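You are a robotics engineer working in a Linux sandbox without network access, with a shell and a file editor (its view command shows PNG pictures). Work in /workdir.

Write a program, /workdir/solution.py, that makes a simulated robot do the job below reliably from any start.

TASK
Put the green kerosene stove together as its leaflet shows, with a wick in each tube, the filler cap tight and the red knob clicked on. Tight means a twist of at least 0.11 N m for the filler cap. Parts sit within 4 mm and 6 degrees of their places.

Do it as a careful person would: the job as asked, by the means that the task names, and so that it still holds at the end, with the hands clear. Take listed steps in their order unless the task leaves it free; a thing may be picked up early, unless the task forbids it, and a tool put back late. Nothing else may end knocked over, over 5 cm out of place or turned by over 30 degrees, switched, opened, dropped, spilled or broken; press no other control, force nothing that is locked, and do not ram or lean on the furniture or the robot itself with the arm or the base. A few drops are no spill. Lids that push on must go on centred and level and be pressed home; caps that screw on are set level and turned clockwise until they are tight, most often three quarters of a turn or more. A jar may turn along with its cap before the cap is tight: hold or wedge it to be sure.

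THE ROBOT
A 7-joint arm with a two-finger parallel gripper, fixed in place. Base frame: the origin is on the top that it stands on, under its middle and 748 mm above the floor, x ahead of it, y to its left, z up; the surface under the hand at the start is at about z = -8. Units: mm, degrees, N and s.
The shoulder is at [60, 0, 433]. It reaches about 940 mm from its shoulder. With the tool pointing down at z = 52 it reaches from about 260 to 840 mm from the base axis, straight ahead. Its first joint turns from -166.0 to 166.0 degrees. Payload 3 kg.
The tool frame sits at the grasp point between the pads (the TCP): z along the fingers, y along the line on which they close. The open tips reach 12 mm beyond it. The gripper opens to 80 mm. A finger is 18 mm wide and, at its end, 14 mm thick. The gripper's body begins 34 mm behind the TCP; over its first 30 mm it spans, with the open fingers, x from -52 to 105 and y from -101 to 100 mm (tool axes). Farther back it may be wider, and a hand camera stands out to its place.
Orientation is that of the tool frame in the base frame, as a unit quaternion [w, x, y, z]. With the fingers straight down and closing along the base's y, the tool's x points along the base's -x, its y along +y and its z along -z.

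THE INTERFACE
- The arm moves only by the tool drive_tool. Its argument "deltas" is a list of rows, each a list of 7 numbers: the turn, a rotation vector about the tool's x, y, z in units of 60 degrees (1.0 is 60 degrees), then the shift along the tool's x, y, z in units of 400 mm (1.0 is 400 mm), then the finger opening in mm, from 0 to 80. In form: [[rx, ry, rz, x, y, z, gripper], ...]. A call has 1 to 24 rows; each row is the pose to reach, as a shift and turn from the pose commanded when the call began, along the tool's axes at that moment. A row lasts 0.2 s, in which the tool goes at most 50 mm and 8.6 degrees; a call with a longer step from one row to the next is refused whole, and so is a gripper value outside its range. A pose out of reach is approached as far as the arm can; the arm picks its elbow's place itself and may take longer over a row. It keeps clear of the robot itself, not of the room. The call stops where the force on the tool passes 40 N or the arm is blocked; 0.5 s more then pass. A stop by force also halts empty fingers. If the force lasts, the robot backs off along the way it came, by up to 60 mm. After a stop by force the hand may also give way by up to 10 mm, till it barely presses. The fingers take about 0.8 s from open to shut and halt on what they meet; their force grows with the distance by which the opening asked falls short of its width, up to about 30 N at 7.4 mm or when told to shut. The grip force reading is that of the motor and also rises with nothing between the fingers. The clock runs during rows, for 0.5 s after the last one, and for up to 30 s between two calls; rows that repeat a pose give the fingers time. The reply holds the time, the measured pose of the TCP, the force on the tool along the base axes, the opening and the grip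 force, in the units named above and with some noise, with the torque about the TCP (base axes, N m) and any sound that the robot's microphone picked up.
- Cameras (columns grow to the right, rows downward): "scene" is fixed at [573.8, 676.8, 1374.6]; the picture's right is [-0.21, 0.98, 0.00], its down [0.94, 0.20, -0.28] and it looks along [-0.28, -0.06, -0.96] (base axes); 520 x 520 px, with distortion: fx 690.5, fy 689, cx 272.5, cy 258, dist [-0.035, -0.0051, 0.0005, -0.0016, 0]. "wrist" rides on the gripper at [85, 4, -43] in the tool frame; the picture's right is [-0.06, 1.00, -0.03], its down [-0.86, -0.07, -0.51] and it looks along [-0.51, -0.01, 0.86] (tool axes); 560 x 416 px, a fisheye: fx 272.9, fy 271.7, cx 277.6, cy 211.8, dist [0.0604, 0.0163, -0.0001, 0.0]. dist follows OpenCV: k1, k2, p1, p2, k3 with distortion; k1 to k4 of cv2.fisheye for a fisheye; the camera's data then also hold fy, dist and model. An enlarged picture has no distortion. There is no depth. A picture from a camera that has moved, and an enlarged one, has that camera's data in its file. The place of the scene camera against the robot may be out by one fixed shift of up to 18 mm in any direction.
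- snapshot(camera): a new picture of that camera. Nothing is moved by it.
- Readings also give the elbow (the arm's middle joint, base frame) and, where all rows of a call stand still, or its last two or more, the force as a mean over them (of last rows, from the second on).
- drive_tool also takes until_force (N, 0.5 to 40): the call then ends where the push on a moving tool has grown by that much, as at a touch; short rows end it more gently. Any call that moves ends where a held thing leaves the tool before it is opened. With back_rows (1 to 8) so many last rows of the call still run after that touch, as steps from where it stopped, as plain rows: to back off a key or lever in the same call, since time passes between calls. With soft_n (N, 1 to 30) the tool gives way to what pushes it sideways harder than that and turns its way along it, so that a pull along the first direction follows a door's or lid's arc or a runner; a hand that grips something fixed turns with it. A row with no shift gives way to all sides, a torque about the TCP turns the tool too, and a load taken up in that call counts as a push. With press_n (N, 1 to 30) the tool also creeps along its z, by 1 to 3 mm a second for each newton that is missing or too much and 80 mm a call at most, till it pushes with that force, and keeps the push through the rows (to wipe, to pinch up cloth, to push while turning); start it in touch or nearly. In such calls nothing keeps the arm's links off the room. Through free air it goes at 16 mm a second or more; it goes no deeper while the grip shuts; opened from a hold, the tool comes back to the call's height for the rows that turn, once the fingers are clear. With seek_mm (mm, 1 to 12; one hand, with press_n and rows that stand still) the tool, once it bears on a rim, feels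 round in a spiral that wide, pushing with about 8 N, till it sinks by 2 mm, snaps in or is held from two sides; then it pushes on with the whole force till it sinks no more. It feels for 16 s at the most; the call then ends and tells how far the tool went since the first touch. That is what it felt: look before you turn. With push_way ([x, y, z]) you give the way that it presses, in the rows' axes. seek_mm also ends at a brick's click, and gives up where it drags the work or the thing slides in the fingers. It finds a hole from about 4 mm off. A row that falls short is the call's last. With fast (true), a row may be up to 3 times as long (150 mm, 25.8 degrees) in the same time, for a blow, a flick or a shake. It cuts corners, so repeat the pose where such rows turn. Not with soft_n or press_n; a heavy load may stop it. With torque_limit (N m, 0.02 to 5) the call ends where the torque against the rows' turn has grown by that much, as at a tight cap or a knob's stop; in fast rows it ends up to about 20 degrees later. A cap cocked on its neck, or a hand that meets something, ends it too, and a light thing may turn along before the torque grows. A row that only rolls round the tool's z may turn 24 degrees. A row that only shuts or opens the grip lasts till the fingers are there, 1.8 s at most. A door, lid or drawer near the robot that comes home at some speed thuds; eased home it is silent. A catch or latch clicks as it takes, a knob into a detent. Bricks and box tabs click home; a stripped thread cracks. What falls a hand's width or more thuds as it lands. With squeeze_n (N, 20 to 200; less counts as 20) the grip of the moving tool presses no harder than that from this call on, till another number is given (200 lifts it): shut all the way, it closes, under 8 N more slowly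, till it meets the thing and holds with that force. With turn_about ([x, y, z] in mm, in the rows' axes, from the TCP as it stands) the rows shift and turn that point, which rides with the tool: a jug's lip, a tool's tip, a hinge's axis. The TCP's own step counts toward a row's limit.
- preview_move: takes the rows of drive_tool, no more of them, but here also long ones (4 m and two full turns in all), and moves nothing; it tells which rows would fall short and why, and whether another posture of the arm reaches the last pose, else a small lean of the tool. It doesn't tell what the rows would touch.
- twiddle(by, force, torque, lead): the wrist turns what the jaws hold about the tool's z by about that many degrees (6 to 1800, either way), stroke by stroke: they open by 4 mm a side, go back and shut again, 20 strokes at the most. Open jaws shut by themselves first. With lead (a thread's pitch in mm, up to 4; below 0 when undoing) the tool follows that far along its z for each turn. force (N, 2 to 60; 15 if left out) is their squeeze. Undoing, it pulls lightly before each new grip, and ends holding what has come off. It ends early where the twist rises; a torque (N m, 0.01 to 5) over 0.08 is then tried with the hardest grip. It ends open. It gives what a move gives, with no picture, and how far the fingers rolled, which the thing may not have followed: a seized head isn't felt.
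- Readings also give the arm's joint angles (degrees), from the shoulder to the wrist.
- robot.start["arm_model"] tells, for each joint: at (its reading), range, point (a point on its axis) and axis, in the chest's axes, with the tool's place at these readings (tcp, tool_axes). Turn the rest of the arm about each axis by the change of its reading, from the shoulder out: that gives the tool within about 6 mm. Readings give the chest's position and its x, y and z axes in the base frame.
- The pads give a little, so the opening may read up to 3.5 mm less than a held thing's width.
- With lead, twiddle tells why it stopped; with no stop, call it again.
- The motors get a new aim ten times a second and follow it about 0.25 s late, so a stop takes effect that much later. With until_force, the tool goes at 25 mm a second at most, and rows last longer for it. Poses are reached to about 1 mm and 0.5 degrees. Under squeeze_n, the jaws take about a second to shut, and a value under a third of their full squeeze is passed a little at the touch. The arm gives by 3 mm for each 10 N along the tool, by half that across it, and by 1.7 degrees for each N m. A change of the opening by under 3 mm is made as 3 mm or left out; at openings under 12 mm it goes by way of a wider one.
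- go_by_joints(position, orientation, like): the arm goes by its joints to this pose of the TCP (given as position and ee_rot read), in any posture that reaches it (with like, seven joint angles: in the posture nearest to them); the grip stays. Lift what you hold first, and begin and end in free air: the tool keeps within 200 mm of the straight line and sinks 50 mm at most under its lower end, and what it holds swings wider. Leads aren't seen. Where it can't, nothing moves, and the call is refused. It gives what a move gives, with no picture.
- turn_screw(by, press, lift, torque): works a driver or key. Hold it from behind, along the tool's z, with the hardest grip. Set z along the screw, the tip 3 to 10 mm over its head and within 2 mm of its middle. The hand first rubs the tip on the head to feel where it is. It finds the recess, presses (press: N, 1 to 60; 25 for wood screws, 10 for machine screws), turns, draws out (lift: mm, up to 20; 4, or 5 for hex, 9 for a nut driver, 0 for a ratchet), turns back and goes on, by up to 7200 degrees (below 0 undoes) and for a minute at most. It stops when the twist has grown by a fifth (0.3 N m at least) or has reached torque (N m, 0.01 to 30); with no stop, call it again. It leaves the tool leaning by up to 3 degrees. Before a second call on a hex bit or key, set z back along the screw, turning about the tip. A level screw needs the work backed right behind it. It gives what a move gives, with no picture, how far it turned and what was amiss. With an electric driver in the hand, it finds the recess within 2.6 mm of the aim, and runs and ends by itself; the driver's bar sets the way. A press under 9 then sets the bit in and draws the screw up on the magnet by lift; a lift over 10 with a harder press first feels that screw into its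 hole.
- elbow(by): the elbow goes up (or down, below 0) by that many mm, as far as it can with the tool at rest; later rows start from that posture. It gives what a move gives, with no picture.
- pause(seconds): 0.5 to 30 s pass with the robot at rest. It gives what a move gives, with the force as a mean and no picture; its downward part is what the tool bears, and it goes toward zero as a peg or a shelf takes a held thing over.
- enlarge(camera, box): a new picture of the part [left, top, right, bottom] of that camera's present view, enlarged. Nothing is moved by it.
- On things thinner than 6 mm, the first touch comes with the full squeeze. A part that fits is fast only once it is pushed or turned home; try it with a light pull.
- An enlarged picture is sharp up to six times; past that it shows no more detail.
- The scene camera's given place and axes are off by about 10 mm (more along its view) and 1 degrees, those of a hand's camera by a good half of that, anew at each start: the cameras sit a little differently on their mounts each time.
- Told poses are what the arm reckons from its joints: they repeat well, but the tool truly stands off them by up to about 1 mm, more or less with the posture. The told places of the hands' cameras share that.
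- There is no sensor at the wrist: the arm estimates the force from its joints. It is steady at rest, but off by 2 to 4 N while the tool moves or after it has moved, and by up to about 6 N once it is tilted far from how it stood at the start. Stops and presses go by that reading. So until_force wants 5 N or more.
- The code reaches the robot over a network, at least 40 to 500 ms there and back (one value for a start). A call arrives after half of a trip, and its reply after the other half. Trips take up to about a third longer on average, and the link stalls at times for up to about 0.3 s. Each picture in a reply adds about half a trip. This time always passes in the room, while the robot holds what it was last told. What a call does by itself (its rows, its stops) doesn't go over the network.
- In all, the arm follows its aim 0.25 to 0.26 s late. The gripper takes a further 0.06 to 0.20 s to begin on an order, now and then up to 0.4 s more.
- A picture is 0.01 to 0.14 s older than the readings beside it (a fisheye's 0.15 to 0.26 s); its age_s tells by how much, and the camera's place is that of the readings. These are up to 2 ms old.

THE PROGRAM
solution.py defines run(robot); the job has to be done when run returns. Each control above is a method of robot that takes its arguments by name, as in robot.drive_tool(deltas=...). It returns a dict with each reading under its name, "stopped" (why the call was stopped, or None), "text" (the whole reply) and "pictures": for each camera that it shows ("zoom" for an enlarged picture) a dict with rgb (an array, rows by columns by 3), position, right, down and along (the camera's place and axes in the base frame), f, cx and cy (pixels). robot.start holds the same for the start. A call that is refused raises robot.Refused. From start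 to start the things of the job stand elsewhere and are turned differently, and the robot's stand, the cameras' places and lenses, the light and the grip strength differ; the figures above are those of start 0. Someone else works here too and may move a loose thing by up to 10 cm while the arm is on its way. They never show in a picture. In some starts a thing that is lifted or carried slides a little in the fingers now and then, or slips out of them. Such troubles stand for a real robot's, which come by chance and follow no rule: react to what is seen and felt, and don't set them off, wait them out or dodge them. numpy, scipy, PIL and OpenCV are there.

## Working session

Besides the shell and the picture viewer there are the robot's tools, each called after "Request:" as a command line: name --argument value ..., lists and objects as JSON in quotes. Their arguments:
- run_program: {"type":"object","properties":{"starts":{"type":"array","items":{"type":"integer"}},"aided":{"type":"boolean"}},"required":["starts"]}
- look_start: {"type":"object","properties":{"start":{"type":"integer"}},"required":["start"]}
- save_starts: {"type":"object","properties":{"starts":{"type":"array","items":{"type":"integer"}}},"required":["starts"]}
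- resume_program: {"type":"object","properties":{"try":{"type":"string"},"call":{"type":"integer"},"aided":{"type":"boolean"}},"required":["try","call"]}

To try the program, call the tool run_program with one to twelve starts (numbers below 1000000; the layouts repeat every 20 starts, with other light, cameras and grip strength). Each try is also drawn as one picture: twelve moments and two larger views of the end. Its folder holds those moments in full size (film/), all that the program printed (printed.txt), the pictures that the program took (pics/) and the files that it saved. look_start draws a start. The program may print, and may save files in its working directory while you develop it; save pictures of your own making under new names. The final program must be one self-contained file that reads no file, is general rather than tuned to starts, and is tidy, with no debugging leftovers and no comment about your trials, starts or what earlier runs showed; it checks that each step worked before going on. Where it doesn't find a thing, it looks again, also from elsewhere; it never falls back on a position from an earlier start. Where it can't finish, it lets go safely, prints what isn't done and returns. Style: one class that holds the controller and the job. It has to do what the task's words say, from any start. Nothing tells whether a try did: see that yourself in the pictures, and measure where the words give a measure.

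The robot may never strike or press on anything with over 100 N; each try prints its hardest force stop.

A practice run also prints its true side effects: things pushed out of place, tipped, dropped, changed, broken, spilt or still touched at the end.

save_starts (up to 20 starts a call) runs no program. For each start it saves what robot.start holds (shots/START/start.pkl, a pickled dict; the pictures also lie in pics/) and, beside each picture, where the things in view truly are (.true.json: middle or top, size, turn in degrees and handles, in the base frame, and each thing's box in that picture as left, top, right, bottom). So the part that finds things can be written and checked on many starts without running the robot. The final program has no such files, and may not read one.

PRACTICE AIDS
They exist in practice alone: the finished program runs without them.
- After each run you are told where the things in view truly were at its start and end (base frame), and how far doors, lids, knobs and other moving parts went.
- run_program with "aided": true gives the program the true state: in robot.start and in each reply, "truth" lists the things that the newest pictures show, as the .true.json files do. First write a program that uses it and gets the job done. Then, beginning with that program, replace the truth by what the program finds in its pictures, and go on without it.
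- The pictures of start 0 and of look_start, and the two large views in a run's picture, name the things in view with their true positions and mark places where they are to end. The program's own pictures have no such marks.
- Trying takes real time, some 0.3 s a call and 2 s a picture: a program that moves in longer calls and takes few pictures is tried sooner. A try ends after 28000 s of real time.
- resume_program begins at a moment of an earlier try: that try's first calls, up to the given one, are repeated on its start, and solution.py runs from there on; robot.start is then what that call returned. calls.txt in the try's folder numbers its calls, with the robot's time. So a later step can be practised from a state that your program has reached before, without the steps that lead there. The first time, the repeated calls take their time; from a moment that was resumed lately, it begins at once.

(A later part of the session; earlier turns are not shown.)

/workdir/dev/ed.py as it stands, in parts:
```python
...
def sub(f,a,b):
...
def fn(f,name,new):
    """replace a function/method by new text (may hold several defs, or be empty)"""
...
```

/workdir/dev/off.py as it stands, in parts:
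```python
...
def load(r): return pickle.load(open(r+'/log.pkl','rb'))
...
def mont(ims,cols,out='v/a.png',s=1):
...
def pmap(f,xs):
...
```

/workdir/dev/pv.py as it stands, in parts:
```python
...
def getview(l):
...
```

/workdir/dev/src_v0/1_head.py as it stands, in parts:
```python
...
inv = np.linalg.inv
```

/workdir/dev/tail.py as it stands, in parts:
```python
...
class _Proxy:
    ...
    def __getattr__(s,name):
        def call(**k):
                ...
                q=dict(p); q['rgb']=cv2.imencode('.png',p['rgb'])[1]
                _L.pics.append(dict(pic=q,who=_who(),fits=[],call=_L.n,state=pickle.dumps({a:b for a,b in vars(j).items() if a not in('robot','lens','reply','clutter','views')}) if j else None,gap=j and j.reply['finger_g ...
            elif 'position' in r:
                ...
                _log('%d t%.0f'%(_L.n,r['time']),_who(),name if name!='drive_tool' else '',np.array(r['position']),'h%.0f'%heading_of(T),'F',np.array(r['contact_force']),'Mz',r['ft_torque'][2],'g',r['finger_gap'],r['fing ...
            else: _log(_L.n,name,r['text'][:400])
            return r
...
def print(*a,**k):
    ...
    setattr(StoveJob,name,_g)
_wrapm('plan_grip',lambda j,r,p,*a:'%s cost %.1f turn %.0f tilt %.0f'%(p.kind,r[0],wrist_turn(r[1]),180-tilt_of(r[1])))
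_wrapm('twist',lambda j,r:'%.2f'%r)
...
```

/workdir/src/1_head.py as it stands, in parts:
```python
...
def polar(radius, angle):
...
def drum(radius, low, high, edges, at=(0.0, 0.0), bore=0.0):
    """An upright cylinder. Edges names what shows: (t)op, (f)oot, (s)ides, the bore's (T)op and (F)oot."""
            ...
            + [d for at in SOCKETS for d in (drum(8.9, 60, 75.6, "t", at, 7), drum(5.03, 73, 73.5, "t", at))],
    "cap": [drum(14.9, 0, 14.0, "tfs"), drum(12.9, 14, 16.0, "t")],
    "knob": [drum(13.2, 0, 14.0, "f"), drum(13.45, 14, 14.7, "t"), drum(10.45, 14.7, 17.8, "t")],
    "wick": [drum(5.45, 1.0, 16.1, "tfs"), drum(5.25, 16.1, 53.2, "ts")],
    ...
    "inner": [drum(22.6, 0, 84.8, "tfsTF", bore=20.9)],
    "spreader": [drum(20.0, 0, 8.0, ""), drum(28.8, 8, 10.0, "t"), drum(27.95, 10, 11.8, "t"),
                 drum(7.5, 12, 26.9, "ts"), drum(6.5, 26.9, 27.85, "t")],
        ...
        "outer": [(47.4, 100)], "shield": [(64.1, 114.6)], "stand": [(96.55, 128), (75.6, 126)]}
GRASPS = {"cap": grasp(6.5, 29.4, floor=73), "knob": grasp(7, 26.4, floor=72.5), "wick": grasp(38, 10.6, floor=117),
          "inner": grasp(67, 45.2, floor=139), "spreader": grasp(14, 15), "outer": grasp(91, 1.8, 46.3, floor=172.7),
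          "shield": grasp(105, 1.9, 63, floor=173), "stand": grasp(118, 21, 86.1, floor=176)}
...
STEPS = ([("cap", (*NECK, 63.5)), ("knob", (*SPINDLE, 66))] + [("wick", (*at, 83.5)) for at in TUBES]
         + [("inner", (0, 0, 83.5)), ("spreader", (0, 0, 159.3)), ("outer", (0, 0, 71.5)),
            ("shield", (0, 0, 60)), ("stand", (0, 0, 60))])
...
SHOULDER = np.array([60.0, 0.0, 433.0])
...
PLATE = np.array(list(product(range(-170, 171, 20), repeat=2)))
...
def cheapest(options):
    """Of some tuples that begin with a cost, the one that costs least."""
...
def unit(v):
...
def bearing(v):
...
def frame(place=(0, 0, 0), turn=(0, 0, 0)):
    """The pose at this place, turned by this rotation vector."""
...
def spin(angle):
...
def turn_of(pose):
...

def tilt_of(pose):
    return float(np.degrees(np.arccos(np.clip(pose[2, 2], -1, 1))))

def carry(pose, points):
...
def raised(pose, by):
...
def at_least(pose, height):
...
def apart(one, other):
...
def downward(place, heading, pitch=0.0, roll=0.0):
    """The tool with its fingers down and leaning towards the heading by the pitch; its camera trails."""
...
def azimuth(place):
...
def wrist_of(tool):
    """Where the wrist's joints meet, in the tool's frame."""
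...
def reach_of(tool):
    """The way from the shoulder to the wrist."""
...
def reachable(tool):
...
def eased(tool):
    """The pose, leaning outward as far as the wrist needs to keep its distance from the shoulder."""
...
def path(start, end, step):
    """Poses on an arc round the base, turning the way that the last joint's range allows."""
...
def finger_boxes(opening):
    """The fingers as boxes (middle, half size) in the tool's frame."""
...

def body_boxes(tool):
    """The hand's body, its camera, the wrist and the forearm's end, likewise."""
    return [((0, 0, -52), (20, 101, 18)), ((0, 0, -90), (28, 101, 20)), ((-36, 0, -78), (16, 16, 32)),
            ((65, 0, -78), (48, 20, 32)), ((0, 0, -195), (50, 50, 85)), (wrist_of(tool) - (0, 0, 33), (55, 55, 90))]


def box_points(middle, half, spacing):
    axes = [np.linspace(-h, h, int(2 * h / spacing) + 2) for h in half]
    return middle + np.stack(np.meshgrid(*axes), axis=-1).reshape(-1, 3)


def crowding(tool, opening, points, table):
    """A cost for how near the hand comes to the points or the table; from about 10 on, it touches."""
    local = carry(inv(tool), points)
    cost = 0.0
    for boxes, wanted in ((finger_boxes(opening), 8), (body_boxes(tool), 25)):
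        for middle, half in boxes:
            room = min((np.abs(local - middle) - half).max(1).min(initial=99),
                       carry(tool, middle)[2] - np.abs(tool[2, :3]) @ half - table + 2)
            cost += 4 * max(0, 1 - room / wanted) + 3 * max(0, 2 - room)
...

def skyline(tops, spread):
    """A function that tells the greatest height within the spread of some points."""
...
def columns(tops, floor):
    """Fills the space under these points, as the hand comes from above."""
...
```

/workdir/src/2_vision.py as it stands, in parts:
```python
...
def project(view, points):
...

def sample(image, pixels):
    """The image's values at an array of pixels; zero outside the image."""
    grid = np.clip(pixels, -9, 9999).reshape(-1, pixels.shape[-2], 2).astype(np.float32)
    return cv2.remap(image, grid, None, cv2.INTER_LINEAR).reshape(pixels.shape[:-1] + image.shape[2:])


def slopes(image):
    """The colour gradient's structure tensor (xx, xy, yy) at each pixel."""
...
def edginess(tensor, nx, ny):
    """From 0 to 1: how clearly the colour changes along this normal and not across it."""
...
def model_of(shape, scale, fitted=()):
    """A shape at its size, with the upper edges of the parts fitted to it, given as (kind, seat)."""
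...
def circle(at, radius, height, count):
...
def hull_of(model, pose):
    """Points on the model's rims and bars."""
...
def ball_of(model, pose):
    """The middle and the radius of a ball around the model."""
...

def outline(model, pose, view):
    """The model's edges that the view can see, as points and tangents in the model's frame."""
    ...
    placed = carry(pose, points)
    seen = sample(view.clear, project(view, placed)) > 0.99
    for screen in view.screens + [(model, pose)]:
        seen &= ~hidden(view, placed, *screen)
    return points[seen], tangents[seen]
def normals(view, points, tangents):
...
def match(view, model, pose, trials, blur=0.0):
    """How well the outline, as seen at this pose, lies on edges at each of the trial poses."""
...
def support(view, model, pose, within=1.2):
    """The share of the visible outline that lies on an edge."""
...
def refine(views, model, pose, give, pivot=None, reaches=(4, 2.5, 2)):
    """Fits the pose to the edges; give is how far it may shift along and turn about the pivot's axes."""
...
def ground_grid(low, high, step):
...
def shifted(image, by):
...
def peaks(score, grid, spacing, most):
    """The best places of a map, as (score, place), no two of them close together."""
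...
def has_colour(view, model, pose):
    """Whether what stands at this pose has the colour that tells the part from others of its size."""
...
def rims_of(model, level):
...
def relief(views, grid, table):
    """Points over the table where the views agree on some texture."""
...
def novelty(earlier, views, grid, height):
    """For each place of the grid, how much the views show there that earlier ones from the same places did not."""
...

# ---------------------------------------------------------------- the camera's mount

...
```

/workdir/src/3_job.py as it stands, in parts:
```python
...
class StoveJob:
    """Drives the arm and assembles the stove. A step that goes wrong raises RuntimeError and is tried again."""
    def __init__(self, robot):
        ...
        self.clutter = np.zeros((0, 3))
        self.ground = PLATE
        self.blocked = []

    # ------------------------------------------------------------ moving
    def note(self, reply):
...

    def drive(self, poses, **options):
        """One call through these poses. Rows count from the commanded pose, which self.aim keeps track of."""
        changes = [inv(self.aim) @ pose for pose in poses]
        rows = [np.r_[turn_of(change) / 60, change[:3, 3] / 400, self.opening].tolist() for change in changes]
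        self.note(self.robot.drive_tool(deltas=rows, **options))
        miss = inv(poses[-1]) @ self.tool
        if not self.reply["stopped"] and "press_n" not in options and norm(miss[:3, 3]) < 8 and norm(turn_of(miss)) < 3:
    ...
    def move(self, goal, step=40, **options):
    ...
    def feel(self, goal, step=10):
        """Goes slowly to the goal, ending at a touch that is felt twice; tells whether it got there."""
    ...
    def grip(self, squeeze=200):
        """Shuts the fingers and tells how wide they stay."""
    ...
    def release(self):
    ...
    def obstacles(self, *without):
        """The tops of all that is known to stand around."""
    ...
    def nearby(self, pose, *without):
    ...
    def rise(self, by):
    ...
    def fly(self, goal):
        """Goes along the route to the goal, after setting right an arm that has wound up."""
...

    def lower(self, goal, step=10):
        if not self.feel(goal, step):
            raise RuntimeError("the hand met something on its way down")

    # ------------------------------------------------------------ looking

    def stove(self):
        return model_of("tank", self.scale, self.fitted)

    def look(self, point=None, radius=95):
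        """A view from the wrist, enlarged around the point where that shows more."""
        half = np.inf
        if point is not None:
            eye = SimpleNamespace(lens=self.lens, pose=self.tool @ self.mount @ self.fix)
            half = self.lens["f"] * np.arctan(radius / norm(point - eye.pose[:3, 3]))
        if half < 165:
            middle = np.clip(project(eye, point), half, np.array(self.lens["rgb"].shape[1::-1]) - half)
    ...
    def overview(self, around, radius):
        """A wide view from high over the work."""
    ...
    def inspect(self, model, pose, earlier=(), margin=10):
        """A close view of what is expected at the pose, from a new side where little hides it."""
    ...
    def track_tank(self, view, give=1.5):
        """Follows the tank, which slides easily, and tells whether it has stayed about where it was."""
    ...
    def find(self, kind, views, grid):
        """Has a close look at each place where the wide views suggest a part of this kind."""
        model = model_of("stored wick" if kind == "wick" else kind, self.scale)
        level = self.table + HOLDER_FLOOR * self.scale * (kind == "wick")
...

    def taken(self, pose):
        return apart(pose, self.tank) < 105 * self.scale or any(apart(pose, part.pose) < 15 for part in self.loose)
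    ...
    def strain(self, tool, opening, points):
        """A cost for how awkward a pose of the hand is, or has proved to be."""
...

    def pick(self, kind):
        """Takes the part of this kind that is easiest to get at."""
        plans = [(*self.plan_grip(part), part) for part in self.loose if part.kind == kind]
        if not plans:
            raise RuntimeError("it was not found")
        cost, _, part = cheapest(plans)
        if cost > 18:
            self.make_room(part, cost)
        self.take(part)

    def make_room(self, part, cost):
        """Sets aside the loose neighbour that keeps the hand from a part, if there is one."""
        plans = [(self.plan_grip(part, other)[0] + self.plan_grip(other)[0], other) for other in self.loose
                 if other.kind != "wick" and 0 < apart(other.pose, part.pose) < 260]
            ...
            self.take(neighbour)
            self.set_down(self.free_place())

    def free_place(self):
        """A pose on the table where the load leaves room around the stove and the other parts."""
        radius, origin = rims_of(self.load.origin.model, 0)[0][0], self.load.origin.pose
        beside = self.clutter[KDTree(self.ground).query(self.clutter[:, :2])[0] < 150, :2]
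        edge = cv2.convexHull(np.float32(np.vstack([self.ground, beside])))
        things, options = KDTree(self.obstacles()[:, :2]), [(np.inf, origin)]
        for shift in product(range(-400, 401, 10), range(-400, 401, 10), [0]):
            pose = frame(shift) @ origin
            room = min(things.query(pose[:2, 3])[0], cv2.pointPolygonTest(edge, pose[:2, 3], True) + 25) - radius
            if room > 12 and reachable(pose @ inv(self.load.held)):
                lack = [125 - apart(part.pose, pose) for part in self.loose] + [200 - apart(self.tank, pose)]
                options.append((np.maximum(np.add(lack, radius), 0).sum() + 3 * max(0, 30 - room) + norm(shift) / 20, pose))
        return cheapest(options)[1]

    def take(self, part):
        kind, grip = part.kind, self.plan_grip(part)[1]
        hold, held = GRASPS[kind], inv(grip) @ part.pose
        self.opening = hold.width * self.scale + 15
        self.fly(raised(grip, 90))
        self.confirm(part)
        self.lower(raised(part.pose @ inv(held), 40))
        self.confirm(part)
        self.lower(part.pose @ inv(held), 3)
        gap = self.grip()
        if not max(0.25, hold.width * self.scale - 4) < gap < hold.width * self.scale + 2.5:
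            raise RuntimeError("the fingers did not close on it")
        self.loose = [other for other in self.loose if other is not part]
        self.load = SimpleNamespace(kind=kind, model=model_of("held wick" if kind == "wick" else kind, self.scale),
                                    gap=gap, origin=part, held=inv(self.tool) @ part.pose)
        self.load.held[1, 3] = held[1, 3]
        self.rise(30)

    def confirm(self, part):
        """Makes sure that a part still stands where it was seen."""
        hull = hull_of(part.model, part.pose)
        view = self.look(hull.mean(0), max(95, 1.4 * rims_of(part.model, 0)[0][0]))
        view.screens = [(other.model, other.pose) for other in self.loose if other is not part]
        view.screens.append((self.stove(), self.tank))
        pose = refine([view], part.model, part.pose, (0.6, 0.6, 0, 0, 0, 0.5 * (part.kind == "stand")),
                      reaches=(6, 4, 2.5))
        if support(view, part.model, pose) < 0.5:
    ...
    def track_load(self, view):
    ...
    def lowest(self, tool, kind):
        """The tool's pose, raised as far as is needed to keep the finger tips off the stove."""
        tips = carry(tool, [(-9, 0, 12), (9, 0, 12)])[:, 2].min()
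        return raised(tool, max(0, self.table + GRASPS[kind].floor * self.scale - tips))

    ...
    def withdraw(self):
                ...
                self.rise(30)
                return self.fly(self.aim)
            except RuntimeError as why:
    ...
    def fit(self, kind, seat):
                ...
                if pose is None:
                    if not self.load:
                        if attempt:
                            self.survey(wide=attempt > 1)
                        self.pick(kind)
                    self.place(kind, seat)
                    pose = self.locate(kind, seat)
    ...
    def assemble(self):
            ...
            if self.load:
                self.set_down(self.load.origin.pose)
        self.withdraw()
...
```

View /workdir/v/a.png

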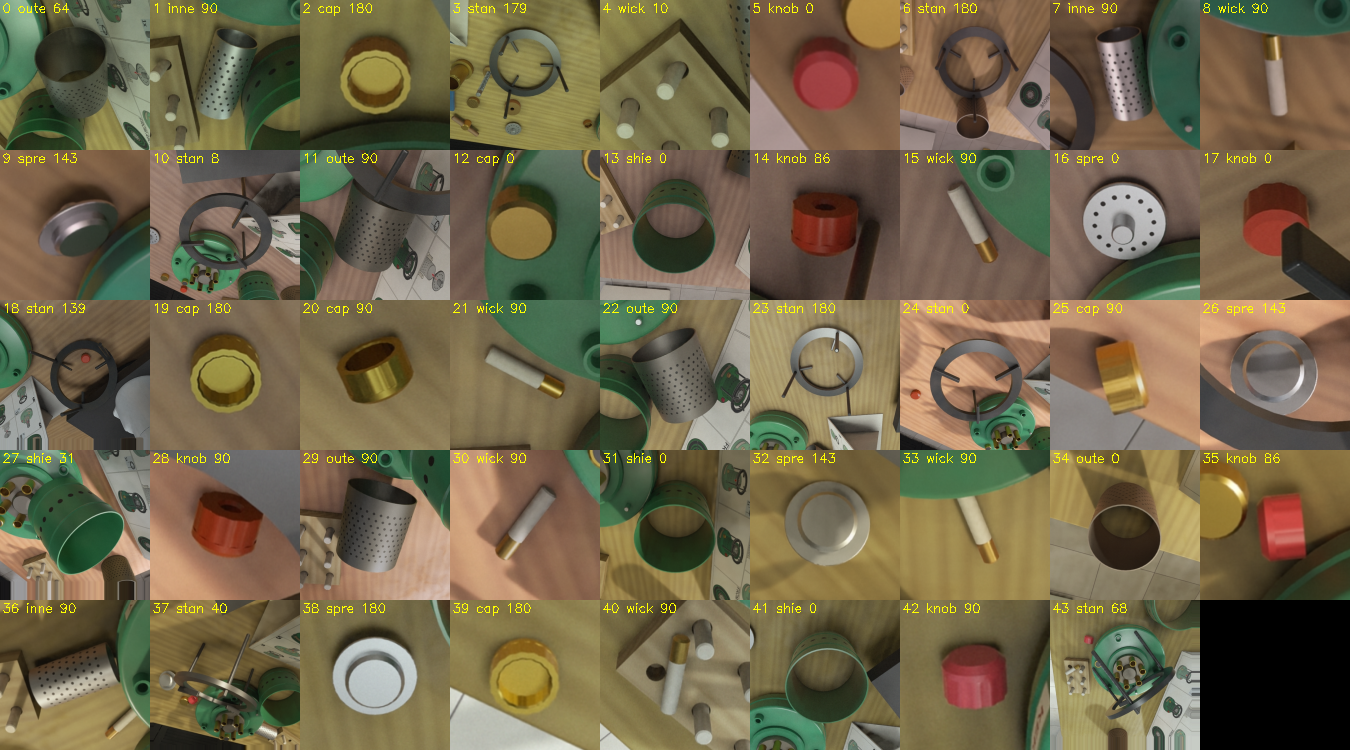

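```bash
cd /workdir && cat > dev/p8.py <<'E'
from ed import *
sub(1,'''[drum(14.9, 0, 14.0, "tfs"),''','''[drum(14.9, 0, 14.0, "tfsF", bore=11.2),''')
sub(1,'''[drum(13.2, 0, 14.0, "f"),''','''[drum(13.2, 0, 14.0, "fF", bore=4.6),''')
sub(1,'''[drum(20.0, 0, 8.0, ""), drum(28.8, 8, 10.0, "t"),''','''[drum(19.5, 0, 8.0, "f"), drum(28.8, 8, 10.0, "t"),''')
sub(2,'''# ---------------------------------------------------------------- the camera's mount''','''def edge_maps(view, shrink):
    """Coarse maps of the view's edges, one for each of 12 directions; clutter counts for less."""
    tensor, spread = slopes(view.image), np.ones((2 * int(shrink) + 1,) * 2)
    maps = [cv2.blur(edginess(tensor, *polar(1, angle).tolist()), (3, 3)) for angle in range(0, 180, 15)]
    maps = np.array([cv2.resize(cv2.dilate(edges, spread), None, fx=1 / shrink, fy=1 / shrink,
                                interpolation=cv2.INTER_AREA) for edges in maps])
    return maps - 0.6 * maps.mean(0)


def rough_poses(views, model, near, table):
    """For each way that the model's axis may point, the pose near this place that fits best; best first."""
    middle, radius = ball_of(model, frame(near))
    places = box_points(middle + (0, 0, 15), (30 + radius / 2, 30 + radius / 2, 25 + radius / 2), radius / 13)
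    layers, found = [], []
    for view in views:
        shrink = view.lens["f"] * radius / norm(middle - view.pose[:3, 3]) / 16
        layers.append((view, shrink, edge_maps(view, shrink), (project(view, places) + 0.5) / shrink - 0.5))
    for k in range(240):
        axis = np.r_[polar(np.degrees(np.arccos(1 - k / 119.5)), 137.5 * k), 0]
        pose, total = frame(middle, axis) @ frame(near - middle), 0
        for view, shrink, maps, cells in layers:
            points, tangents = outline(model, pose, view, screened=False)
            pixels, normal = normals(view, carry(pose, points[::2]), tangents[::2] @ pose[:3, :3].T)
            score = sum(shifted(maps[round(bearing(way) / 15) % 12], offset)
                        for way, offset in zip(normal, (pixels - project(view, middle)) / shrink))
            total += sample(score, cells) / len(pixels)
        total[places[:, 2] - middle[2] + hull_of(model, pose)[:, 2].min() < table - radius / 5] = 0
        found.append((-total.max(), frame(places[total.argmax()] - middle) @ pose))
    return [pose for _, pose in sorted(found, key=lambda f: f[0])]


def polish(views, model, pose):
    """Fits a rough pose in all its freedoms; gives it with its support."""
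    radius, noise = ball_of(model, pose)[1], np.random.default_rng(0).uniform(-1, 1, (400, 6))
    for size in (1, 0.6, 0.35):
        if model.shape == "stand":
            pose = max((pose @ spin(angle) for angle in range(0, 120, 4)),
                       key=lambda p: sum(support(view, model, p, 4) for view in views))
        pivot = frame(ball_of(model, pose)[0])
        trials = [pose] + [pivot @ frame(x[:3] * radius / 14, x[3:] * 9) @ inv(pivot) @ pose for x in size * noise]
        pose = trials[sum(match(view, model, pose, trials, 3 * size) for view in views).argmax()]
    pose = refine(views, model, pose, (2, 2, 2, 3, 3, 3), pivot, (6, 4, 2.5, 2))
    return pose, np.mean(sorted(support(view, model, pose, 1.8) for view in views)[1:])


def spot_fallen(views, model, near, table):
    """The pose, whichever way up, that the views bear out best near this place, and its support."""
    starts = []
    for pose in rough_poses(views, model, near, table):
        if all(tilt_of(inv(other) @ pose) > 25 for other in starts):
            starts.append(pose)
    return max((polish(views, model, pose) for pose in starts[:5]), key=lambda f: f[1])


# ---------------------------------------------------------------- the camera's mount''')
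sub(2,'def outline(model, pose, view):','def outline(model, pose, view, screened=True):')
sub(2,'''    seen = sample(view.clear, project(view, placed)) > 0.99
    for screen in view.screens + [(model, pose)]:
''','''    seen = (sample(view.clear, project(view, placed)) > 0.99) | (not screened)
    for screen in view.screens * screened + [(model, pose)]:
''')
fn(2,'sample','''
def sample(image, pixels):
    """The image's values at an array of pixels; zero outside the image."""
    grid = np.clip(pixels, -9, 9999).reshape(1, -1, 2).astype(np.float32)
    values = [cv2.remap(image, grid[:, k:k + 30000], None, cv2.INTER_LINEAR) for k in range(0, grid.shape[1], 30000)]
    return np.hstack(values).reshape(pixels.shape[:-1] + image.shape[2:])
''')
E
cd dev && python p8.py && cd .. && cat > dev/t_f.py <<'E'
from pv import *
def case(n):
    ls=pickle.load(open('dev/cases/%02d.pkl'%n,'rb')); kind,t,hint,sc=ls[0]['case']; V=[getview(l)[0] for l in ls]; st=getview(ls[0])[1]
    for v in V: v.screens=sc
    return kind,t,hint,V,st,model_of(kind,st.scale)
def one(n):
    kind,t,hint,V,st,m=case(n); t0=time.time(); lift=55*(t['foot_top_z'][0]-st.table>40)
    p,q=spot_fallen(V,m,hint[:3,3]+(0,0,lift),st.table); top=143 if kind=='stand' else max(d.high for d in m.drums)
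    e=norm(carry(p,(0,0,top/2*m.scale))-t['centre']); pickle.dump((p,q),open('dev/cases/%02d.res'%n,'wb'))
    return '%d %s q%.2f e%.0f t%d/%.0f %.0fs'%(n,kind[:4],q,e,t['tilt'],tilt_of(p),time.time()-t0)+(' BAD' if e>4 or abs(t['tilt']-tilt_of(p))>6 else '')
if __name__=='__main__': print(' | '.join(pmap(one,[int(a) for a in sys.argv[1:]] or range(44))))
E
time python dev/t_f.py
```

```text
0 oute q0.93 e1 t64/64 7s | 1 inne q0.96 e1 t90/90 6s | 2 cap q0.89 e1 t180/179 10s | 3 stan q0.91 e0 t179/179 26s | 4 wick q0.79 e1 t10/167 6s BAD | 5 knob q0.97 e0 t0/0 11s | 6 stan q0.92 e1 t180/180 26s | 7 inne q0.92 e1 t90/90 6s | 8 wick q0.92 e1 t90/90 7s | 9 spre q0.72 e1 t143/140 8s | 10 stan q0.96 e2 t8/8 25s | 11 oute q0.97 e1 t90/90 7s | 12 cap q0.98 e2 t0/0 8s | 13 shie q0.97 e1 t0/0 6s | 14 knob q0.88 e2 t86/86 9s | 15 wick q0.91 e2 t90/89 6s | 16 spre q0.90 e2 t0/1 7s | 17 knob q1.00 e1 t0/0 9s | 18 stan q0.86 e4 t139/140 25s | 19 cap q0.86 e1 t180/179 10s | 20 cap q0.93 e1 t90/90 11s | 21 wick q0.95 e1 t90/89 6s | 22 oute q0.73 e2 t90/89 7s | 23 stan q0.94 e0 t180/180 23s | 24 stan q0.95 e0 t0/0 25s | 25 cap q0.96 e1 t90/90 10s | 26 spre q0.72 e0 t143/139 7s | 27 shie q0.76 e2 t31/148 6s BAD | 28 knob q0.67 e1 t90/88 9s | 29 oute q0.97 e1 t90/90 6s | 30 wick q0.80 e2 t90/88 6s | 31 shie q0.91 e2 t0/180 6s BAD | 32 spre q0.80 e2 t143/139 7s | 33 wick q0.93 e2 t90/90 6s | 34 oute q0.92 e1 t0/0 7s | 35 knob q0.70 e2 t86/82 10s | 36 inne q0.95 e2 t90/90 6s | 37 stan q0.92 e1 t40/40 22s | 38 spre q0.75 e2 t180/172 8s BAD | 39 cap q0.94 e1 t180/179 11s | 40 wick q0.96 e1 t90/90 6s | 41 shie q0.95 e1 t0/180 6s BAD | 42 knob q0.91 e1 t90/90 10s | 43 stan q0.64 e10 t68/66 22s BAD
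real	4m2.781s
user	7m36.052s
sys	0m10.624s
```

```bash
cd /workdir && cat > dev/t_f2.py <<'E'
from t_f import *
ims=[]
for n in map(int,sys.argv[2:]):
    kind,t,hint,V,st,m=case(n); p,q=pickle.load(open('dev/cases/%02d.res'%n,'rb')); c,R=ball_of(m,p)
    for v in V[:int(sys.argv[1])]:
        u=project(v,c); h=1.15*R*v.lens['f']/((c-v.pose[:3,3])@v.pose[:3,2]); k=110/h
        im=cv2.warpAffine(v.lens['rgb'][...,::-1].copy(),np.c_[k*np.eye(2),110-k*u],(220,220),flags=cv2.INTER_CUBIC)
        pts=outline(m,p,v)[0]
        for x,w in zip(pts,project(v,carry(p,pts))): cv2.circle(im,tuple(np.round(((w-u)*k+110)*16).astype(int).tolist()),12,(255,255,0) if x[2]>3 else (255,0,255),-1,cv2.LINE_AA,4)
        cv2.putText(im,str(n),(2,12),0,0.42,(0,255,255),1); ims.append(im)
mont(ims,6)
E
python dev/t_f2.py 3 9 32 38 2 20 25 14 28 35 42
```

```text
(no output)
```

View /workdir/v/a.png

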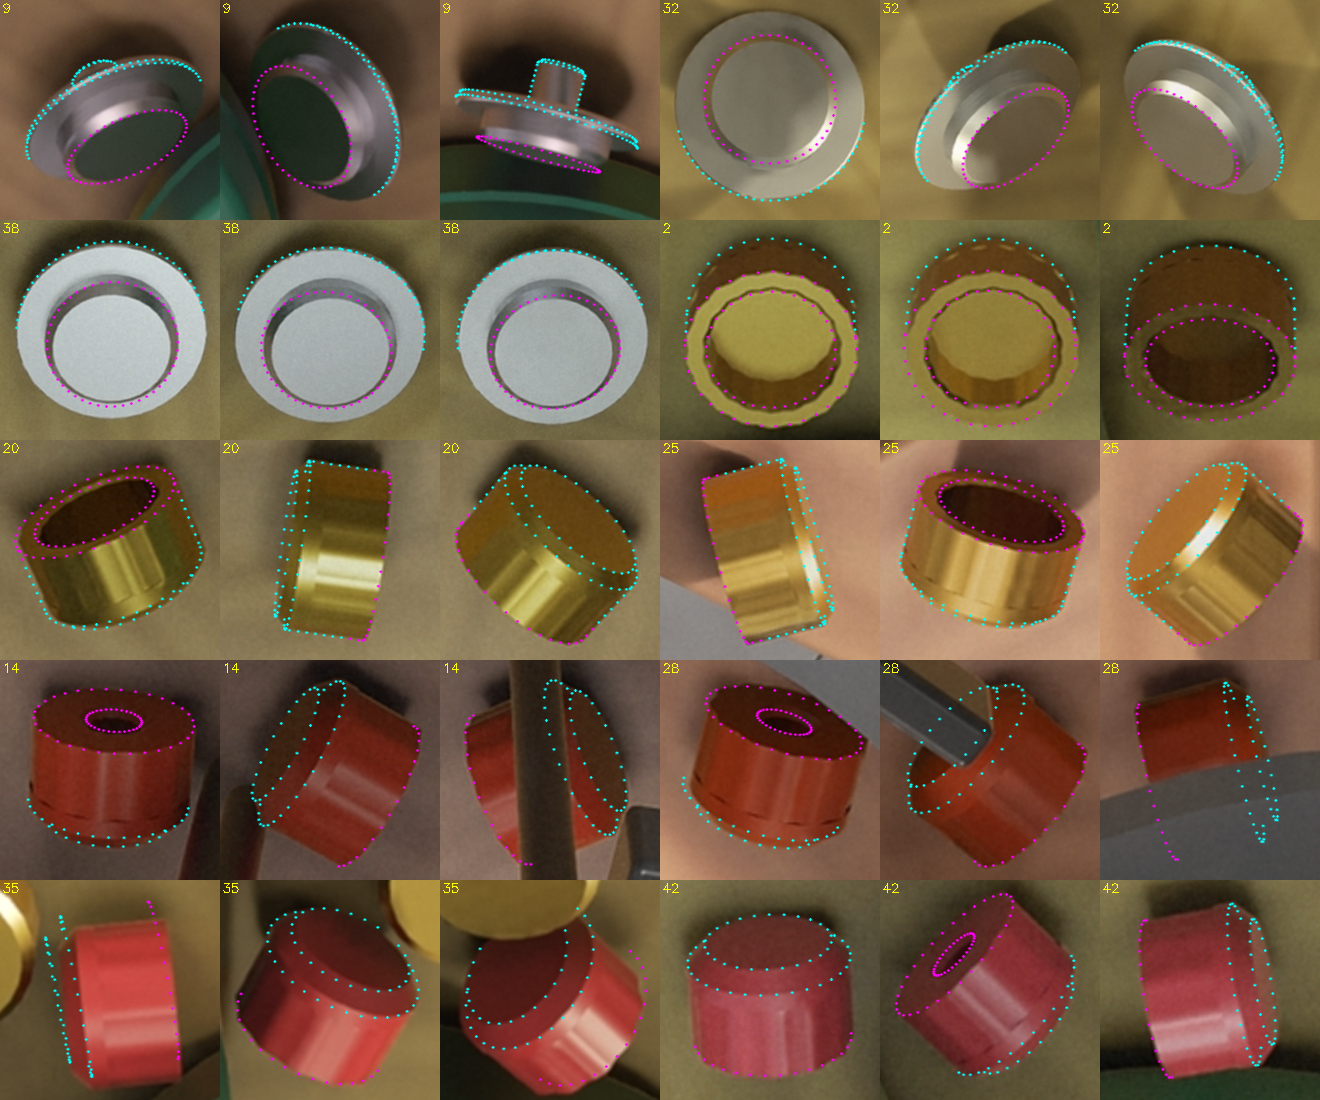

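```bash
cd /workdir && cat > dev/p9.py <<'E'
from ed import *
sub(1,'bore=11.2','bore=11.9')
sub(1,'"fF", bore=4.6','"fsF", bore=4.5')
sub(1,'''[drum(19.5, 0, 8.0, "f"), drum(28.8, 8, 10.0, "t"),''','''[drum(17.7, 0, 8.0, "f"), drum(28.8, 8, 10.0, "tf"),''')
E
cd dev && python p9.py && cd .. && python dev/t_f.py 9 16 26 32 38 5 14 35 2 && cat > dev/t_f3.py <<'E'
from t_f import *
ims=[]
for n in (1,7,36,0,11,22,29,34,13,27,31,41,8,15,21,30,33,40,4):
    kind,t,hint,V,st,m=case(n); p,q=pickle.load(open('dev/cases/%02d.res'%n,'rb')); d=m.drums[-1]
    if abs(t['tilt']-tilt_of(p))>30: p=p@frame((0,0,d.high*m.scale),(180,0,0))
    v=min(V,key=lambda v:abs(unit(carry(inv(p),v.pose[:3,3])-(0,0,d.high/2))[2])); b=bearing(carry(inv(p),v.pose[:3,3]))
    P=np.array([[np.r_[polar(d.radius,b+a),z*d.high] for a in np.linspace(-25,25,66)] for z in np.linspace(1,0,300)])*m.scale
    im=np.clip(sample(v.image,project(v,carry(p,P)))*1.5,0,255).astype(np.uint8)[...,::-1].copy(); im[150,:8]=255; im[:,0]=0; cv2.putText(im,str(n),(2,12),0,0.42,(0,255,255),1); ims.append(im)
mont(ims,len(ims))
E
python dev/t_f3.py
```

```text
9 spre q0.85 e1 t143/143 8s | 16 spre q0.90 e1 t0/1 8s | 26 spre q0.88 e1 t143/143 8s | 32 spre q0.91 e1 t143/142 8s | 38 spre q0.91 e1 t180/180 8s | 5 knob q0.96 e0 t0/0 10s | 14 knob q0.85 e2 t86/86 9s | 35 knob q0.73 e3 t86/88 10s | 2 cap q0.92 e0 t180/180 9s
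```

View /workdir/v/a.png

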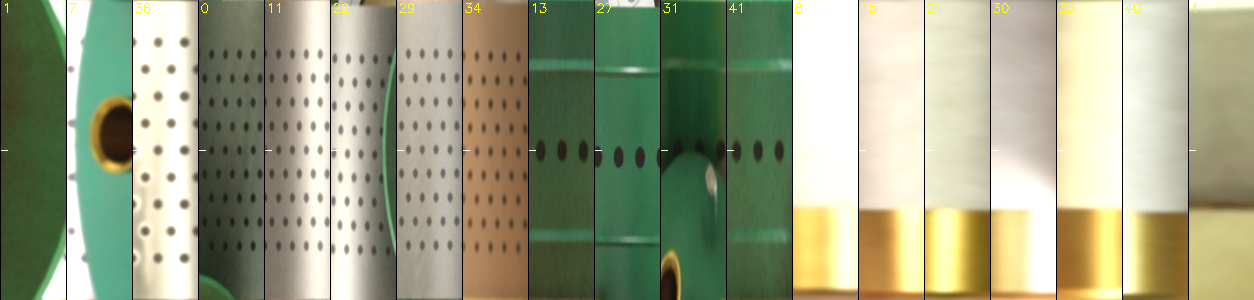

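```bash
cd /workdir && cat > dev/p10.py <<'E'
from ed import *
fn(1,'grasp','''
def grasp(tips, width, mirror, aside=0.0, floor=0.0):
    """How high the finger tips hold a part and across what width, about which height this is mirrored for a
    grip from below, how far off the part's axis they hold, and how low they may go on the stove."""
    return SimpleNamespace(tips=tips, width=width, mirror=mirror, aside=aside, floor=floor)
''')
s=open('/workdir/src/1_head.py').read(); a=s.index('GRASPS = '); b=s.index('\n\n',a)
sub(1,s[a:b],'''GRASPS = {"cap": grasp(6.5, 29.4, 7.5, floor=73), "knob": grasp(7, 26.4, 8, floor=72.5),
          "wick": grasp(38, 10.6, 27, floor=117), "inner": grasp(67, 45.2, 42.4, floor=139),
          "spreader": grasp(14, 15, 9), "outer": grasp(91, 1.8, 50, 46.3, floor=172.7),
          "shield": grasp(105, 1.9, 57.3, 63, floor=173), "stand": grasp(118, 21, 125.5, 86.1, floor=176)}
GRASPS_FROM_BELOW = {**GRASPS, "spreader": grasp(-1.5, 57.6, 9)}
SLEEVES = ("inner", "outer", "shield")''')
sub(1,'''def tilt_of(pose):''','''def upended(pose, height):
    """The pose turned over about this height of its own."""
    return pose @ frame((0, 0, 2 * height), (0, 180, 0))


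def tilt_of(pose):''')
fn(1,'body_boxes','''
def body_boxes(tool):
    """The hand's body, its camera, the wrist and the forearm's end, likewise."""
    wrist, reach = wrist_of(tool), reach_of(tool)
    elbow = SHOULDER + reach / 2 + (0, 0, np.sqrt(max(355 ** 2 - reach @ reach / 4, 0)))
    return [((0, 0, -52), (20, 101, 18)), ((0, 0, -90), (28, 101, 20)), ((-36, 0, -78), (16, 16, 32)),
            ((65, 0, -78), (48, 20, 32)), ((0, 0, -195), (50, 50, 85)), (wrist - (0, 0, 33), (55, 55, 90)),
            (wrist + 110 * unit(carry(inv(tool), elbow) - wrist), (50, 50, 50))]


def tips_height(tool, opening):
    return carry(tool, list(product((-9, 9), (-opening / 2 - 14, opening / 2 + 14), [12])))[:, 2].min()
''')
sub(1,'''    for boxes, wanted in ((finger_boxes(opening), 8), (body_boxes(tool), 25)):''','''    for boxes, wanted, floor in ((finger_boxes(opening), 8, table - 2), (body_boxes(tool), 25, table + 2)):''')
sub(1,"@ half - table + 2)","@ half - floor)")
sub(1,'''def skyline(''','''def inside(points, region):
    """How far each point lies within the region's outline, seen from above."""
    edge = cv2.convexHull(np.float32(region[:, :2]))
    return np.array([cv2.pointPolygonTest(edge, point[:2], True) for point in points])


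def skyline(''')
fn(2,'spot_fallen','''
def spot_fallen(views, model, near, table, known):
    """The poses, whichever way up, in which the views show a part near this place, other than at the known ones."""
    starts = []
    for pose in rough_poses(views, model, near, table):
        if (all(tilt_of(inv(other) @ pose) > 25 for other in starts)
                and all(norm(ball_of(model, pose)[0] - ball_of(model, other)[0]) > 15 for other in known)
                and sum(has_colour(view, model, pose) for view in views) >= len(views) / 2):
            starts.append(pose)
    found = sorted((polish(views, model, pose) for pose in starts[:5]), key=lambda f: -f[1])
    return [pose for pose, quality in found if quality > 0.66]
''')
fn(3,'lower','''
    def lower(self, goal, step=10):
        if not self.feel(goal, step) and apart(goal, self.tool) > 3:
            raise RuntimeError("the hand met something on its way down")

    def best_in_reach(self, options):
        """The cheapest of some (cost, tool's pose, ...); a steep pose is first tried out without moving."""
        for option in sorted(options, key=lambda option: option[0])[:120]:
            if tilt_of(option[1]) > 149:
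                return option
            poses = path(self.aim, raised(option[1], 150), 100)
            rows = self.rows([eased(pose) for pose in poses[::len(poses) // 20 + 1]] + [option[1]])
            if "every row is in reach" in self.robot.preview_move(deltas=rows)["text"]:
                return option
        raise RuntimeError("it is out of reach")
''')
sub(3,'''    def drive(self, poses, **options):
        """One call through these poses. Rows count from the commanded pose, which self.aim keeps track of."""
        changes = [inv(self.aim) @ pose for pose in poses]
        rows = [np.r_[turn_of(change) / 60, change[:3, 3] / 400, self.opening].tolist() for change in changes]
        self.note(self.robot.drive_tool(deltas=rows, **options))
''','''    def rows(self, poses):
        """Rows count from the commanded pose, which self.aim keeps track of."""
        changes = [inv(self.aim) @ pose for pose in poses]
        return [np.r_[turn_of(change) / 60, change[:3, 3] / 400, self.opening].tolist() for change in changes]

    def drive(self, poses, **options):
        """One call through these poses."""
        self.note(self.robot.drive_tool(deltas=self.rows(poses), **options))
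''')
fn(3,'survey','''
    def survey(self, missing=None, effort=0):
        """Looks over the whole work place for the loose parts and for whatever else stands there."""
        self.stations = self.stations or [azimuth(self.tank[:3, 3]) + turn for turn in range(-80, 61, 10)]
        views = [self.overview(around, (540, 440)[k % 2]) for k, around in enumerate(self.stations)]
        self.first_views = self.first_views or views
        grid = ground_grid(self.tank[:2, 3] - 640, self.tank[:2, 3] + 640, 2.0)
        self.clutter, self.loose = relief(views, grid, self.table), []
        self.track_tank(self.inspect(self.stove(), self.tank))
        for kind in ("stand", "shield", "outer", "inner", "wick", "spreader", "knob", "cap"):
            if kind != missing or kind == "wick":
                self.find(kind, views, grid)
        if missing:
            self.find_fallen(missing, views, grid, effort)
            self.find(missing, views, grid)
        for model, pose in [(part.model, part.pose) for part in self.loose] + [(self.stove(), self.tank)]:
            self.clutter = self.clutter[inside(self.clutter, hull_of(model, pose)) < -14]
            self.ground = np.vstack([self.ground, hull_of(model, pose)[:, :2]])
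''')
sub(3,'''suggest a part of this kind."""
''','''suggest a standing part of this kind."""
        if not self.wanted(kind):
            return
''')
sub(3,'''    def taken(self, pose):''','''    def find_fallen(self, kind, views, grid, effort):
        """Searches where the wide views show something new."""
        middle, radius = ball_of(model_of(kind, self.scale), frame((0, 0, self.table)))
        change = cv2.GaussianBlur(novelty(self.first_views, views, grid, middle[2]), (0, 0), radius / 3)
        change[norm(grid - self.tank[:2, 3], axis=2) < 108 * self.scale] /= 2
        for _, place in peaks(change, grid, 40 + radius, 2 + 2 * effort):
            if self.wanted(kind) and 200 < norm(place - SHOULDER[:2]) < 900:
                self.search(kind, place)

    def search(self, kind, place):
        """Looks from four sides for a part that lies anyhow near this place, on the table or on the stove."""
        model, near, views = model_of(kind, self.scale), frame(np.r_[place, self.table]), []
        for _ in range(4):
            views.append(self.inspect(model, near, views, 70))
        known = [self.seat_pose(seat) for other, seat in self.fitted if other == kind]
        known += [part.pose for part in self.loose if part.kind == kind]
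        for height in (0, 55, 110) if apart(near, self.tank) < 190 else (0,):
            for pose in spot_fallen(views, model, near[:3, 3] + (0, 0, height), self.table, known)[:1]:
                return self.loose.append(SimpleNamespace(kind=kind, model=model, pose=pose))

    def taken(self, pose):''')
fn(3,'plan_grip','''
    def grips(self, part):
        """All ways to take a part, as (tool's pose, grasp, part's pose). A sleeve's top is the end that is taken."""
        pose = part.pose if part.kind == "stand" else part.pose @ spin(bearing(part.pose[2]))
        turned_over = upended(pose, GRASPS[part.kind].mirror * self.scale)
        floor = hull_of(part.model, pose)[:, 2].min() + 1.5
        steepest = 28 if tilt_of(pose) < 10 else 105
        for hold, end in ((GRASPS[part.kind], pose), (GRASPS_FROM_BELOW[part.kind], turned_over)):
            for pitch, heading, side in product(range(-steepest, steepest + 1, 7), range(0, 360, 10),
                                                {-hold.aside, hold.aside}):
                height = hold.tips * self.scale + polar(1, abs(pitch)) @ (12, 6)
                tool = end @ downward(np.r_[polar(side * self.scale, heading + 90), height], heading, pitch)
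                lift = max(0, floor - tips_height(tool, hold.width * self.scale + 15))
                if tilt_of(tool) > 112 and abs(tool[2, 1]) < 0.6 and lift < 12.5 and reachable(tool):
                    yield raised(frame(np.r_[-lift * end[:2, 2], 0]) @ tool, lift), hold, (
                        end if part.kind in SLEEVES else pose)

    def plan_grip(self, part, *without):
        """The grip that leaves the hand room and is nearest to the part's axis, as (cost, *grip)."""
        hull, options = hull_of(part.model, part.pose), []
        points = self.nearby(frame(np.r_[hull[:, :2].mean(0), hull[:, 2].max() / 2]), part, *without)
        for tool, hold, pose in self.grips(part):
            own = np.vstack([hull, columns(hull[norm(hull[:, :2] - tool[:2, 3], axis=1) > 30], tool[2, 3])])
            cost = self.strain(tool, hold.width * self.scale + 15, np.vstack([points, own]) if hold.aside else points)
            slant = 180 - tilt_of(inv(tool) @ pose)
            options.append((cost + slant / 4 + max(0, slant - 30) / 4 + 20 * abs(tool[2, 1]), tool, hold, pose))
        return self.best_in_reach(options)
''')
fn(3,'pick','''
    def pick(self, kind):
        """Takes a part so that it can be put on. One that has fallen over is stood up first."""
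        for _ in range(10):
            if not self.load:
                self.take(self.choose(kind))
            if self.load.kind == kind and self.load.upright:
                return
            other, place = self.load.kind, self.free_place()
            self.set_down(place)
            self.search(other, place)
        raise RuntimeError("it could not be stood up")
''')
fn(3,'make_room','''
    def choose(self, kind):
        """The part of this kind that is easiest to get at, or else a loose neighbour that is in its way."""
        plans = [(self.plan_grip(part)[0], part) for part in self.loose if part.kind == kind]
        if not plans:
            raise RuntimeError("it was not found")
        cost, part = cheapest(plans)
        if cost > 18:
            plans += [(self.plan_grip(part, other)[0] + self.plan_grip(other)[0] + 12, other) for other in self.loose
                      if other.kind not in (kind, "wick") and apart(other.pose, part.pose) < 260]
        return cheapest(plans)[1]
''')
fn(3,'free_place','''
    def free_place(self):
        """A place on the table, well in reach, where the load leaves room around the stove and the other parts."""
        radius = max(55, rims_of(self.load.model, 0)[0][0] if self.load.kind != "wick" else 0)
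        beside = self.clutter[inside(self.clutter, self.ground) > -150, :2]
        places = ground_grid(self.tool[:2, 3] - 450, self.tool[:2, 3] + 450, 10).reshape(-1, 2)
        room = np.minimum(KDTree(self.obstacles()[:, :2]).query(places)[0],
                          inside(places, np.vstack([self.ground, beside]))) - radius
        cost = (norm(places - self.tool[:2, 3], axis=1) / 20 + np.abs(norm(places - SHOULDER[:2], axis=1) - 520) / 10
                + np.maximum(60 - room, 0) / 2 + 10 * np.maximum(20 - room, 0))
        for pose, wanted in [(part.pose, 110) for part in self.loose] + [(self.tank, 170)]:
            cost += np.maximum(wanted + radius - norm(places - pose[:2, 3], axis=1), 0)
        return places[cost.argmin()]
''')
fn(3,'take','''
    def take(self, part):
        _, grip, hold, part.pose = self.plan_grip(part)
        held, back = inv(grip) @ part.pose, frame((0, 0, -30 * (tilt_of(part.pose) > 15) * bool(hold.aside)))
        self.opening = hold.width * self.scale + 15
        self.fly(raised(grip @ back, 90))
        self.confirm(part)
        self.lower(raised(part.pose @ inv(held) @ back, 40))
        self.confirm(part)
        if back[2, 3]:
            self.lower(part.pose @ inv(held) @ back, 3)
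        self.lower(part.pose @ inv(held), 3)
        gap = self.grip()
        if not max(0.25, hold.width * self.scale - 4) < gap < hold.width * self.scale + 2.5:
            raise RuntimeError("the fingers did not close on it")
        self.loose = [other for other in self.loose if other is not part]
        self.load = SimpleNamespace(kind=part.kind, gap=gap, held=inv(self.tool) @ part.pose, upright=tilt_of(held) > 150,
                                    model=model_of("held wick" if part.kind == "wick" else part.kind, self.scale))
        self.load.held[1, 3] = held[1, 3]
        self.rise(30)
''')
sub(3,'''(0.6, 0.6, 0, 0, 0, 0.5 * (part.kind == "stand")),
                      reaches=(6, 4, 2.5))''','''(0.6, 0.6, 0, 0, 0, 0.5), frame(hull.mean(0)), (6, 4, 2.5))''')
sub(3,'max(95, 1.4 * rims_of(part.model, 0)[0][0])','max(95, 1.1 * ball_of(part.model, part.pose)[1])')
fn(3,'set_down','')
sub(3,'''    def take(self, part):''','''    def set_down(self, place):
        """Sets what the hand holds on the table, as nearly upright as the hand allows."""
        self.track_load(self.look())
        points, options = self.nearby(frame(np.r_[place, self.table])), []
        for heading, pitch in product(range(0, 360, 15), range(-80, 81, 2)):
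            pose = downward((0, 0, 0), heading, pitch) @ self.load.held
            foot = np.r_[ball_of(self.load.model, pose)[0][:2], hull_of(self.load.model, pose)[:, 2].min()]
            tool = downward(np.r_[place, self.table] - foot, heading, pitch)
            tool = raised(tool, max(0, self.table + 1.5 - tips_height(tool, 0)))
            if reachable(tool):
                options.append((self.strain(tool, self.load.gap + 10, points) + tilt_of(pose) / 2, tool))
        tool = self.best_in_reach(options)[1]
        self.fly(tool)
        self.feel(tool, 3)
        self.release()
        self.move(self.aim @ frame((0, 0, -35)), 6)
        self.rise(100)

    def take(self, part):''')
sub(3,'self.set_down(self.load.origin.pose)','self.set_down(self.free_place())')
sub(3,'''        tips = carry(tool, [(-9, 0, 12), (9, 0, 12)])[:, 2].min()
        return raised(tool, max(0, self.table + GRASPS[kind].floor * self.scale - tips))''','''        return raised(tool, max(0, self.table + GRASPS[kind].floor * self.scale - tips_height(tool, -28)))''')
sub(3,'''                    if not self.load:
                        if attempt:
                            self.survey(wide=attempt > 1)
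                        self.pick(kind)
''','''                    if attempt and not self.load:
                        self.survey(kind, attempt)
                    self.pick(kind)
''')
sub(3,'return self.fly(self.aim)','return self.fly(at_least(self.aim, 300))')
sub(3,'''        self.ground = PLATE
''','''        self.ground = PLATE
        self.stations = self.first_views = None
''')
E
cd dev && python p10.py && cd .. && sed -i "s/'clutter','views')/'clutter','first_views','ground')/" dev/tail.py && sed -i "s/else: _log(_L.n,name,r\['text'\]\[:400\])/elif 'every row is in' not in r['text']: _log(_L.n,name,r['text'][:200].replace(chr(10),' '))/" dev/tail.py && cat > dev/t_g3.py <<'E'
from t_f import *
class R:
    def preview_move(s,**k): return dict(text='every row is in reach')
def one(n):
    kind,t,hint,V,st,m=case(n); p,q=pickle.load(open('dev/cases/%02d.res'%n,'rb'))
    j=StoveJob.__new__(StoveJob); vars(j).update(vars(st)); j.clutter=np.zeros((0,3)); j.robot=R(); t0=time.time()
    order=[k for k,_ in STEPS]; j.loose=[x for x in j.loose if order.index(x.kind)>=order.index(kind)]
    try: c,g,h,p=j.plan_grip(SimpleNamespace(kind=kind,model=m,pose=p))
    except RuntimeError: return '%d %s none'%(n,kind)
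    sl=180-tilt_of(inv(g)@p)
    return '%d %s t%.0f c%.0f pitch%.0f roll%.0f sl%.0f %.0fs'%(n,kind[:4],tilt_of(p),c-sl/4-max(0,sl-30)/4,-np.degrees(np.arcsin(g[2,0])),np.degrees(np.arcsin(g[2,1])),sl,time.time()-t0)
print(' | '.join(pmap(one,[int(a) for a in sys.argv[1:]] or range(44))))
E
python dev/t_g3.py
```

```text
0 oute t64 c3 pitch57 roll-0 sl7 1s | 1 inne t90 c121 pitch-5 roll30 sl84 0s | 2 cap t180 c89 pitch-14 roll-0 sl166 3s | 3 stan t179 c11 pitch27 roll-0 sl152 1s | 4 wick t167 c6 pitch-22 roll0 sl145 1s | 5 knob t0 c0 pitch-0 roll-0 sl0 1s | 6 stan t180 c13 pitch28 roll-0 sl152 2s | 7 inne t90 c46 pitch-38 roll20 sl49 1s | 8 wick t90 c12 pitch-15 roll-0 sl75 0s | 9 spre t143 c13 pitch27 roll12 sl117 1s | 10 stan t8 c2 pitch-8 roll0 sl0 1s | 11 oute t90 c19 pitch-44 roll-20 sl42 1s | 12 cap t0 c6 pitch-0 roll-0 sl0 1s | 13 shie t0 c1 pitch-0 roll-0 sl0 1s | 14 knob t86 c17 pitch-9 roll-20 sl77 0s | 15 wick t89 c77 pitch-7 roll0 sl96 0s | 16 spre t1 c4 pitch15 roll0 sl14 1s | 17 knob t0 c113 pitch-28 roll-0 sl28 0s | 18 stan t140 c52 pitch-16 roll5 sl124 1s | 19 cap t179 c6 pitch-50 roll-1 sl131 2s | 20 cap t90 c10 pitch-33 roll10 sl56 0s | 21 wick t89 c123 pitch19 roll-0 sl70 0s | 22 oute t89 c4 pitch-68 roll-0 sl21 1s | 23 stan t180 c11 pitch28 roll0 sl152 1s | 24 stan t0 c2 pitch0 roll0 sl0 1s | 25 cap t90 c12 pitch-48 roll-0 sl42 0s | 26 spre t143 c15 pitch-41 roll12 sl103 1s | 27 shie t32 c1 pitch-32 roll0 sl0 1s | 28 knob t88 c8 pitch-32 roll10 sl56 0s | 29 oute t90 c13 pitch-34 roll-0 sl56 1s | 30 wick t88 c13 pitch1 roll0 sl89 0s | 31 shie t0 c1 pitch-0 roll0 sl0 2s | 32 spre t142 c12 pitch-40 roll12 sl103 1s | 33 wick t90 c10 pitch-13 roll-0 sl103 0s | 34 oute t0 c1 pitch-0 roll0 sl0 0s | 35 knob t88 c51 pitch-4 roll20 sl84 1s | 36 inne t90 c0 pitch-34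 roll-0 sl56 0s | 37 stan t40 c2 pitch-40 roll-0 sl0 2s | 38 spre t180 c5 pitch-49 roll-0 sl131 2s | 39 cap t179 c6 pitch-49 roll0 sl131 0s | 40 wick t90 c8 pitch-15 roll0 sl75 0s | 41 shie t0 c1 pitch0 roll-0 sl0 2s | 42 knob t90 c59 pitch0 roll20 sl89 0s | 43 stan t66 c3 pitch-66 roll4 sl0 1s
```

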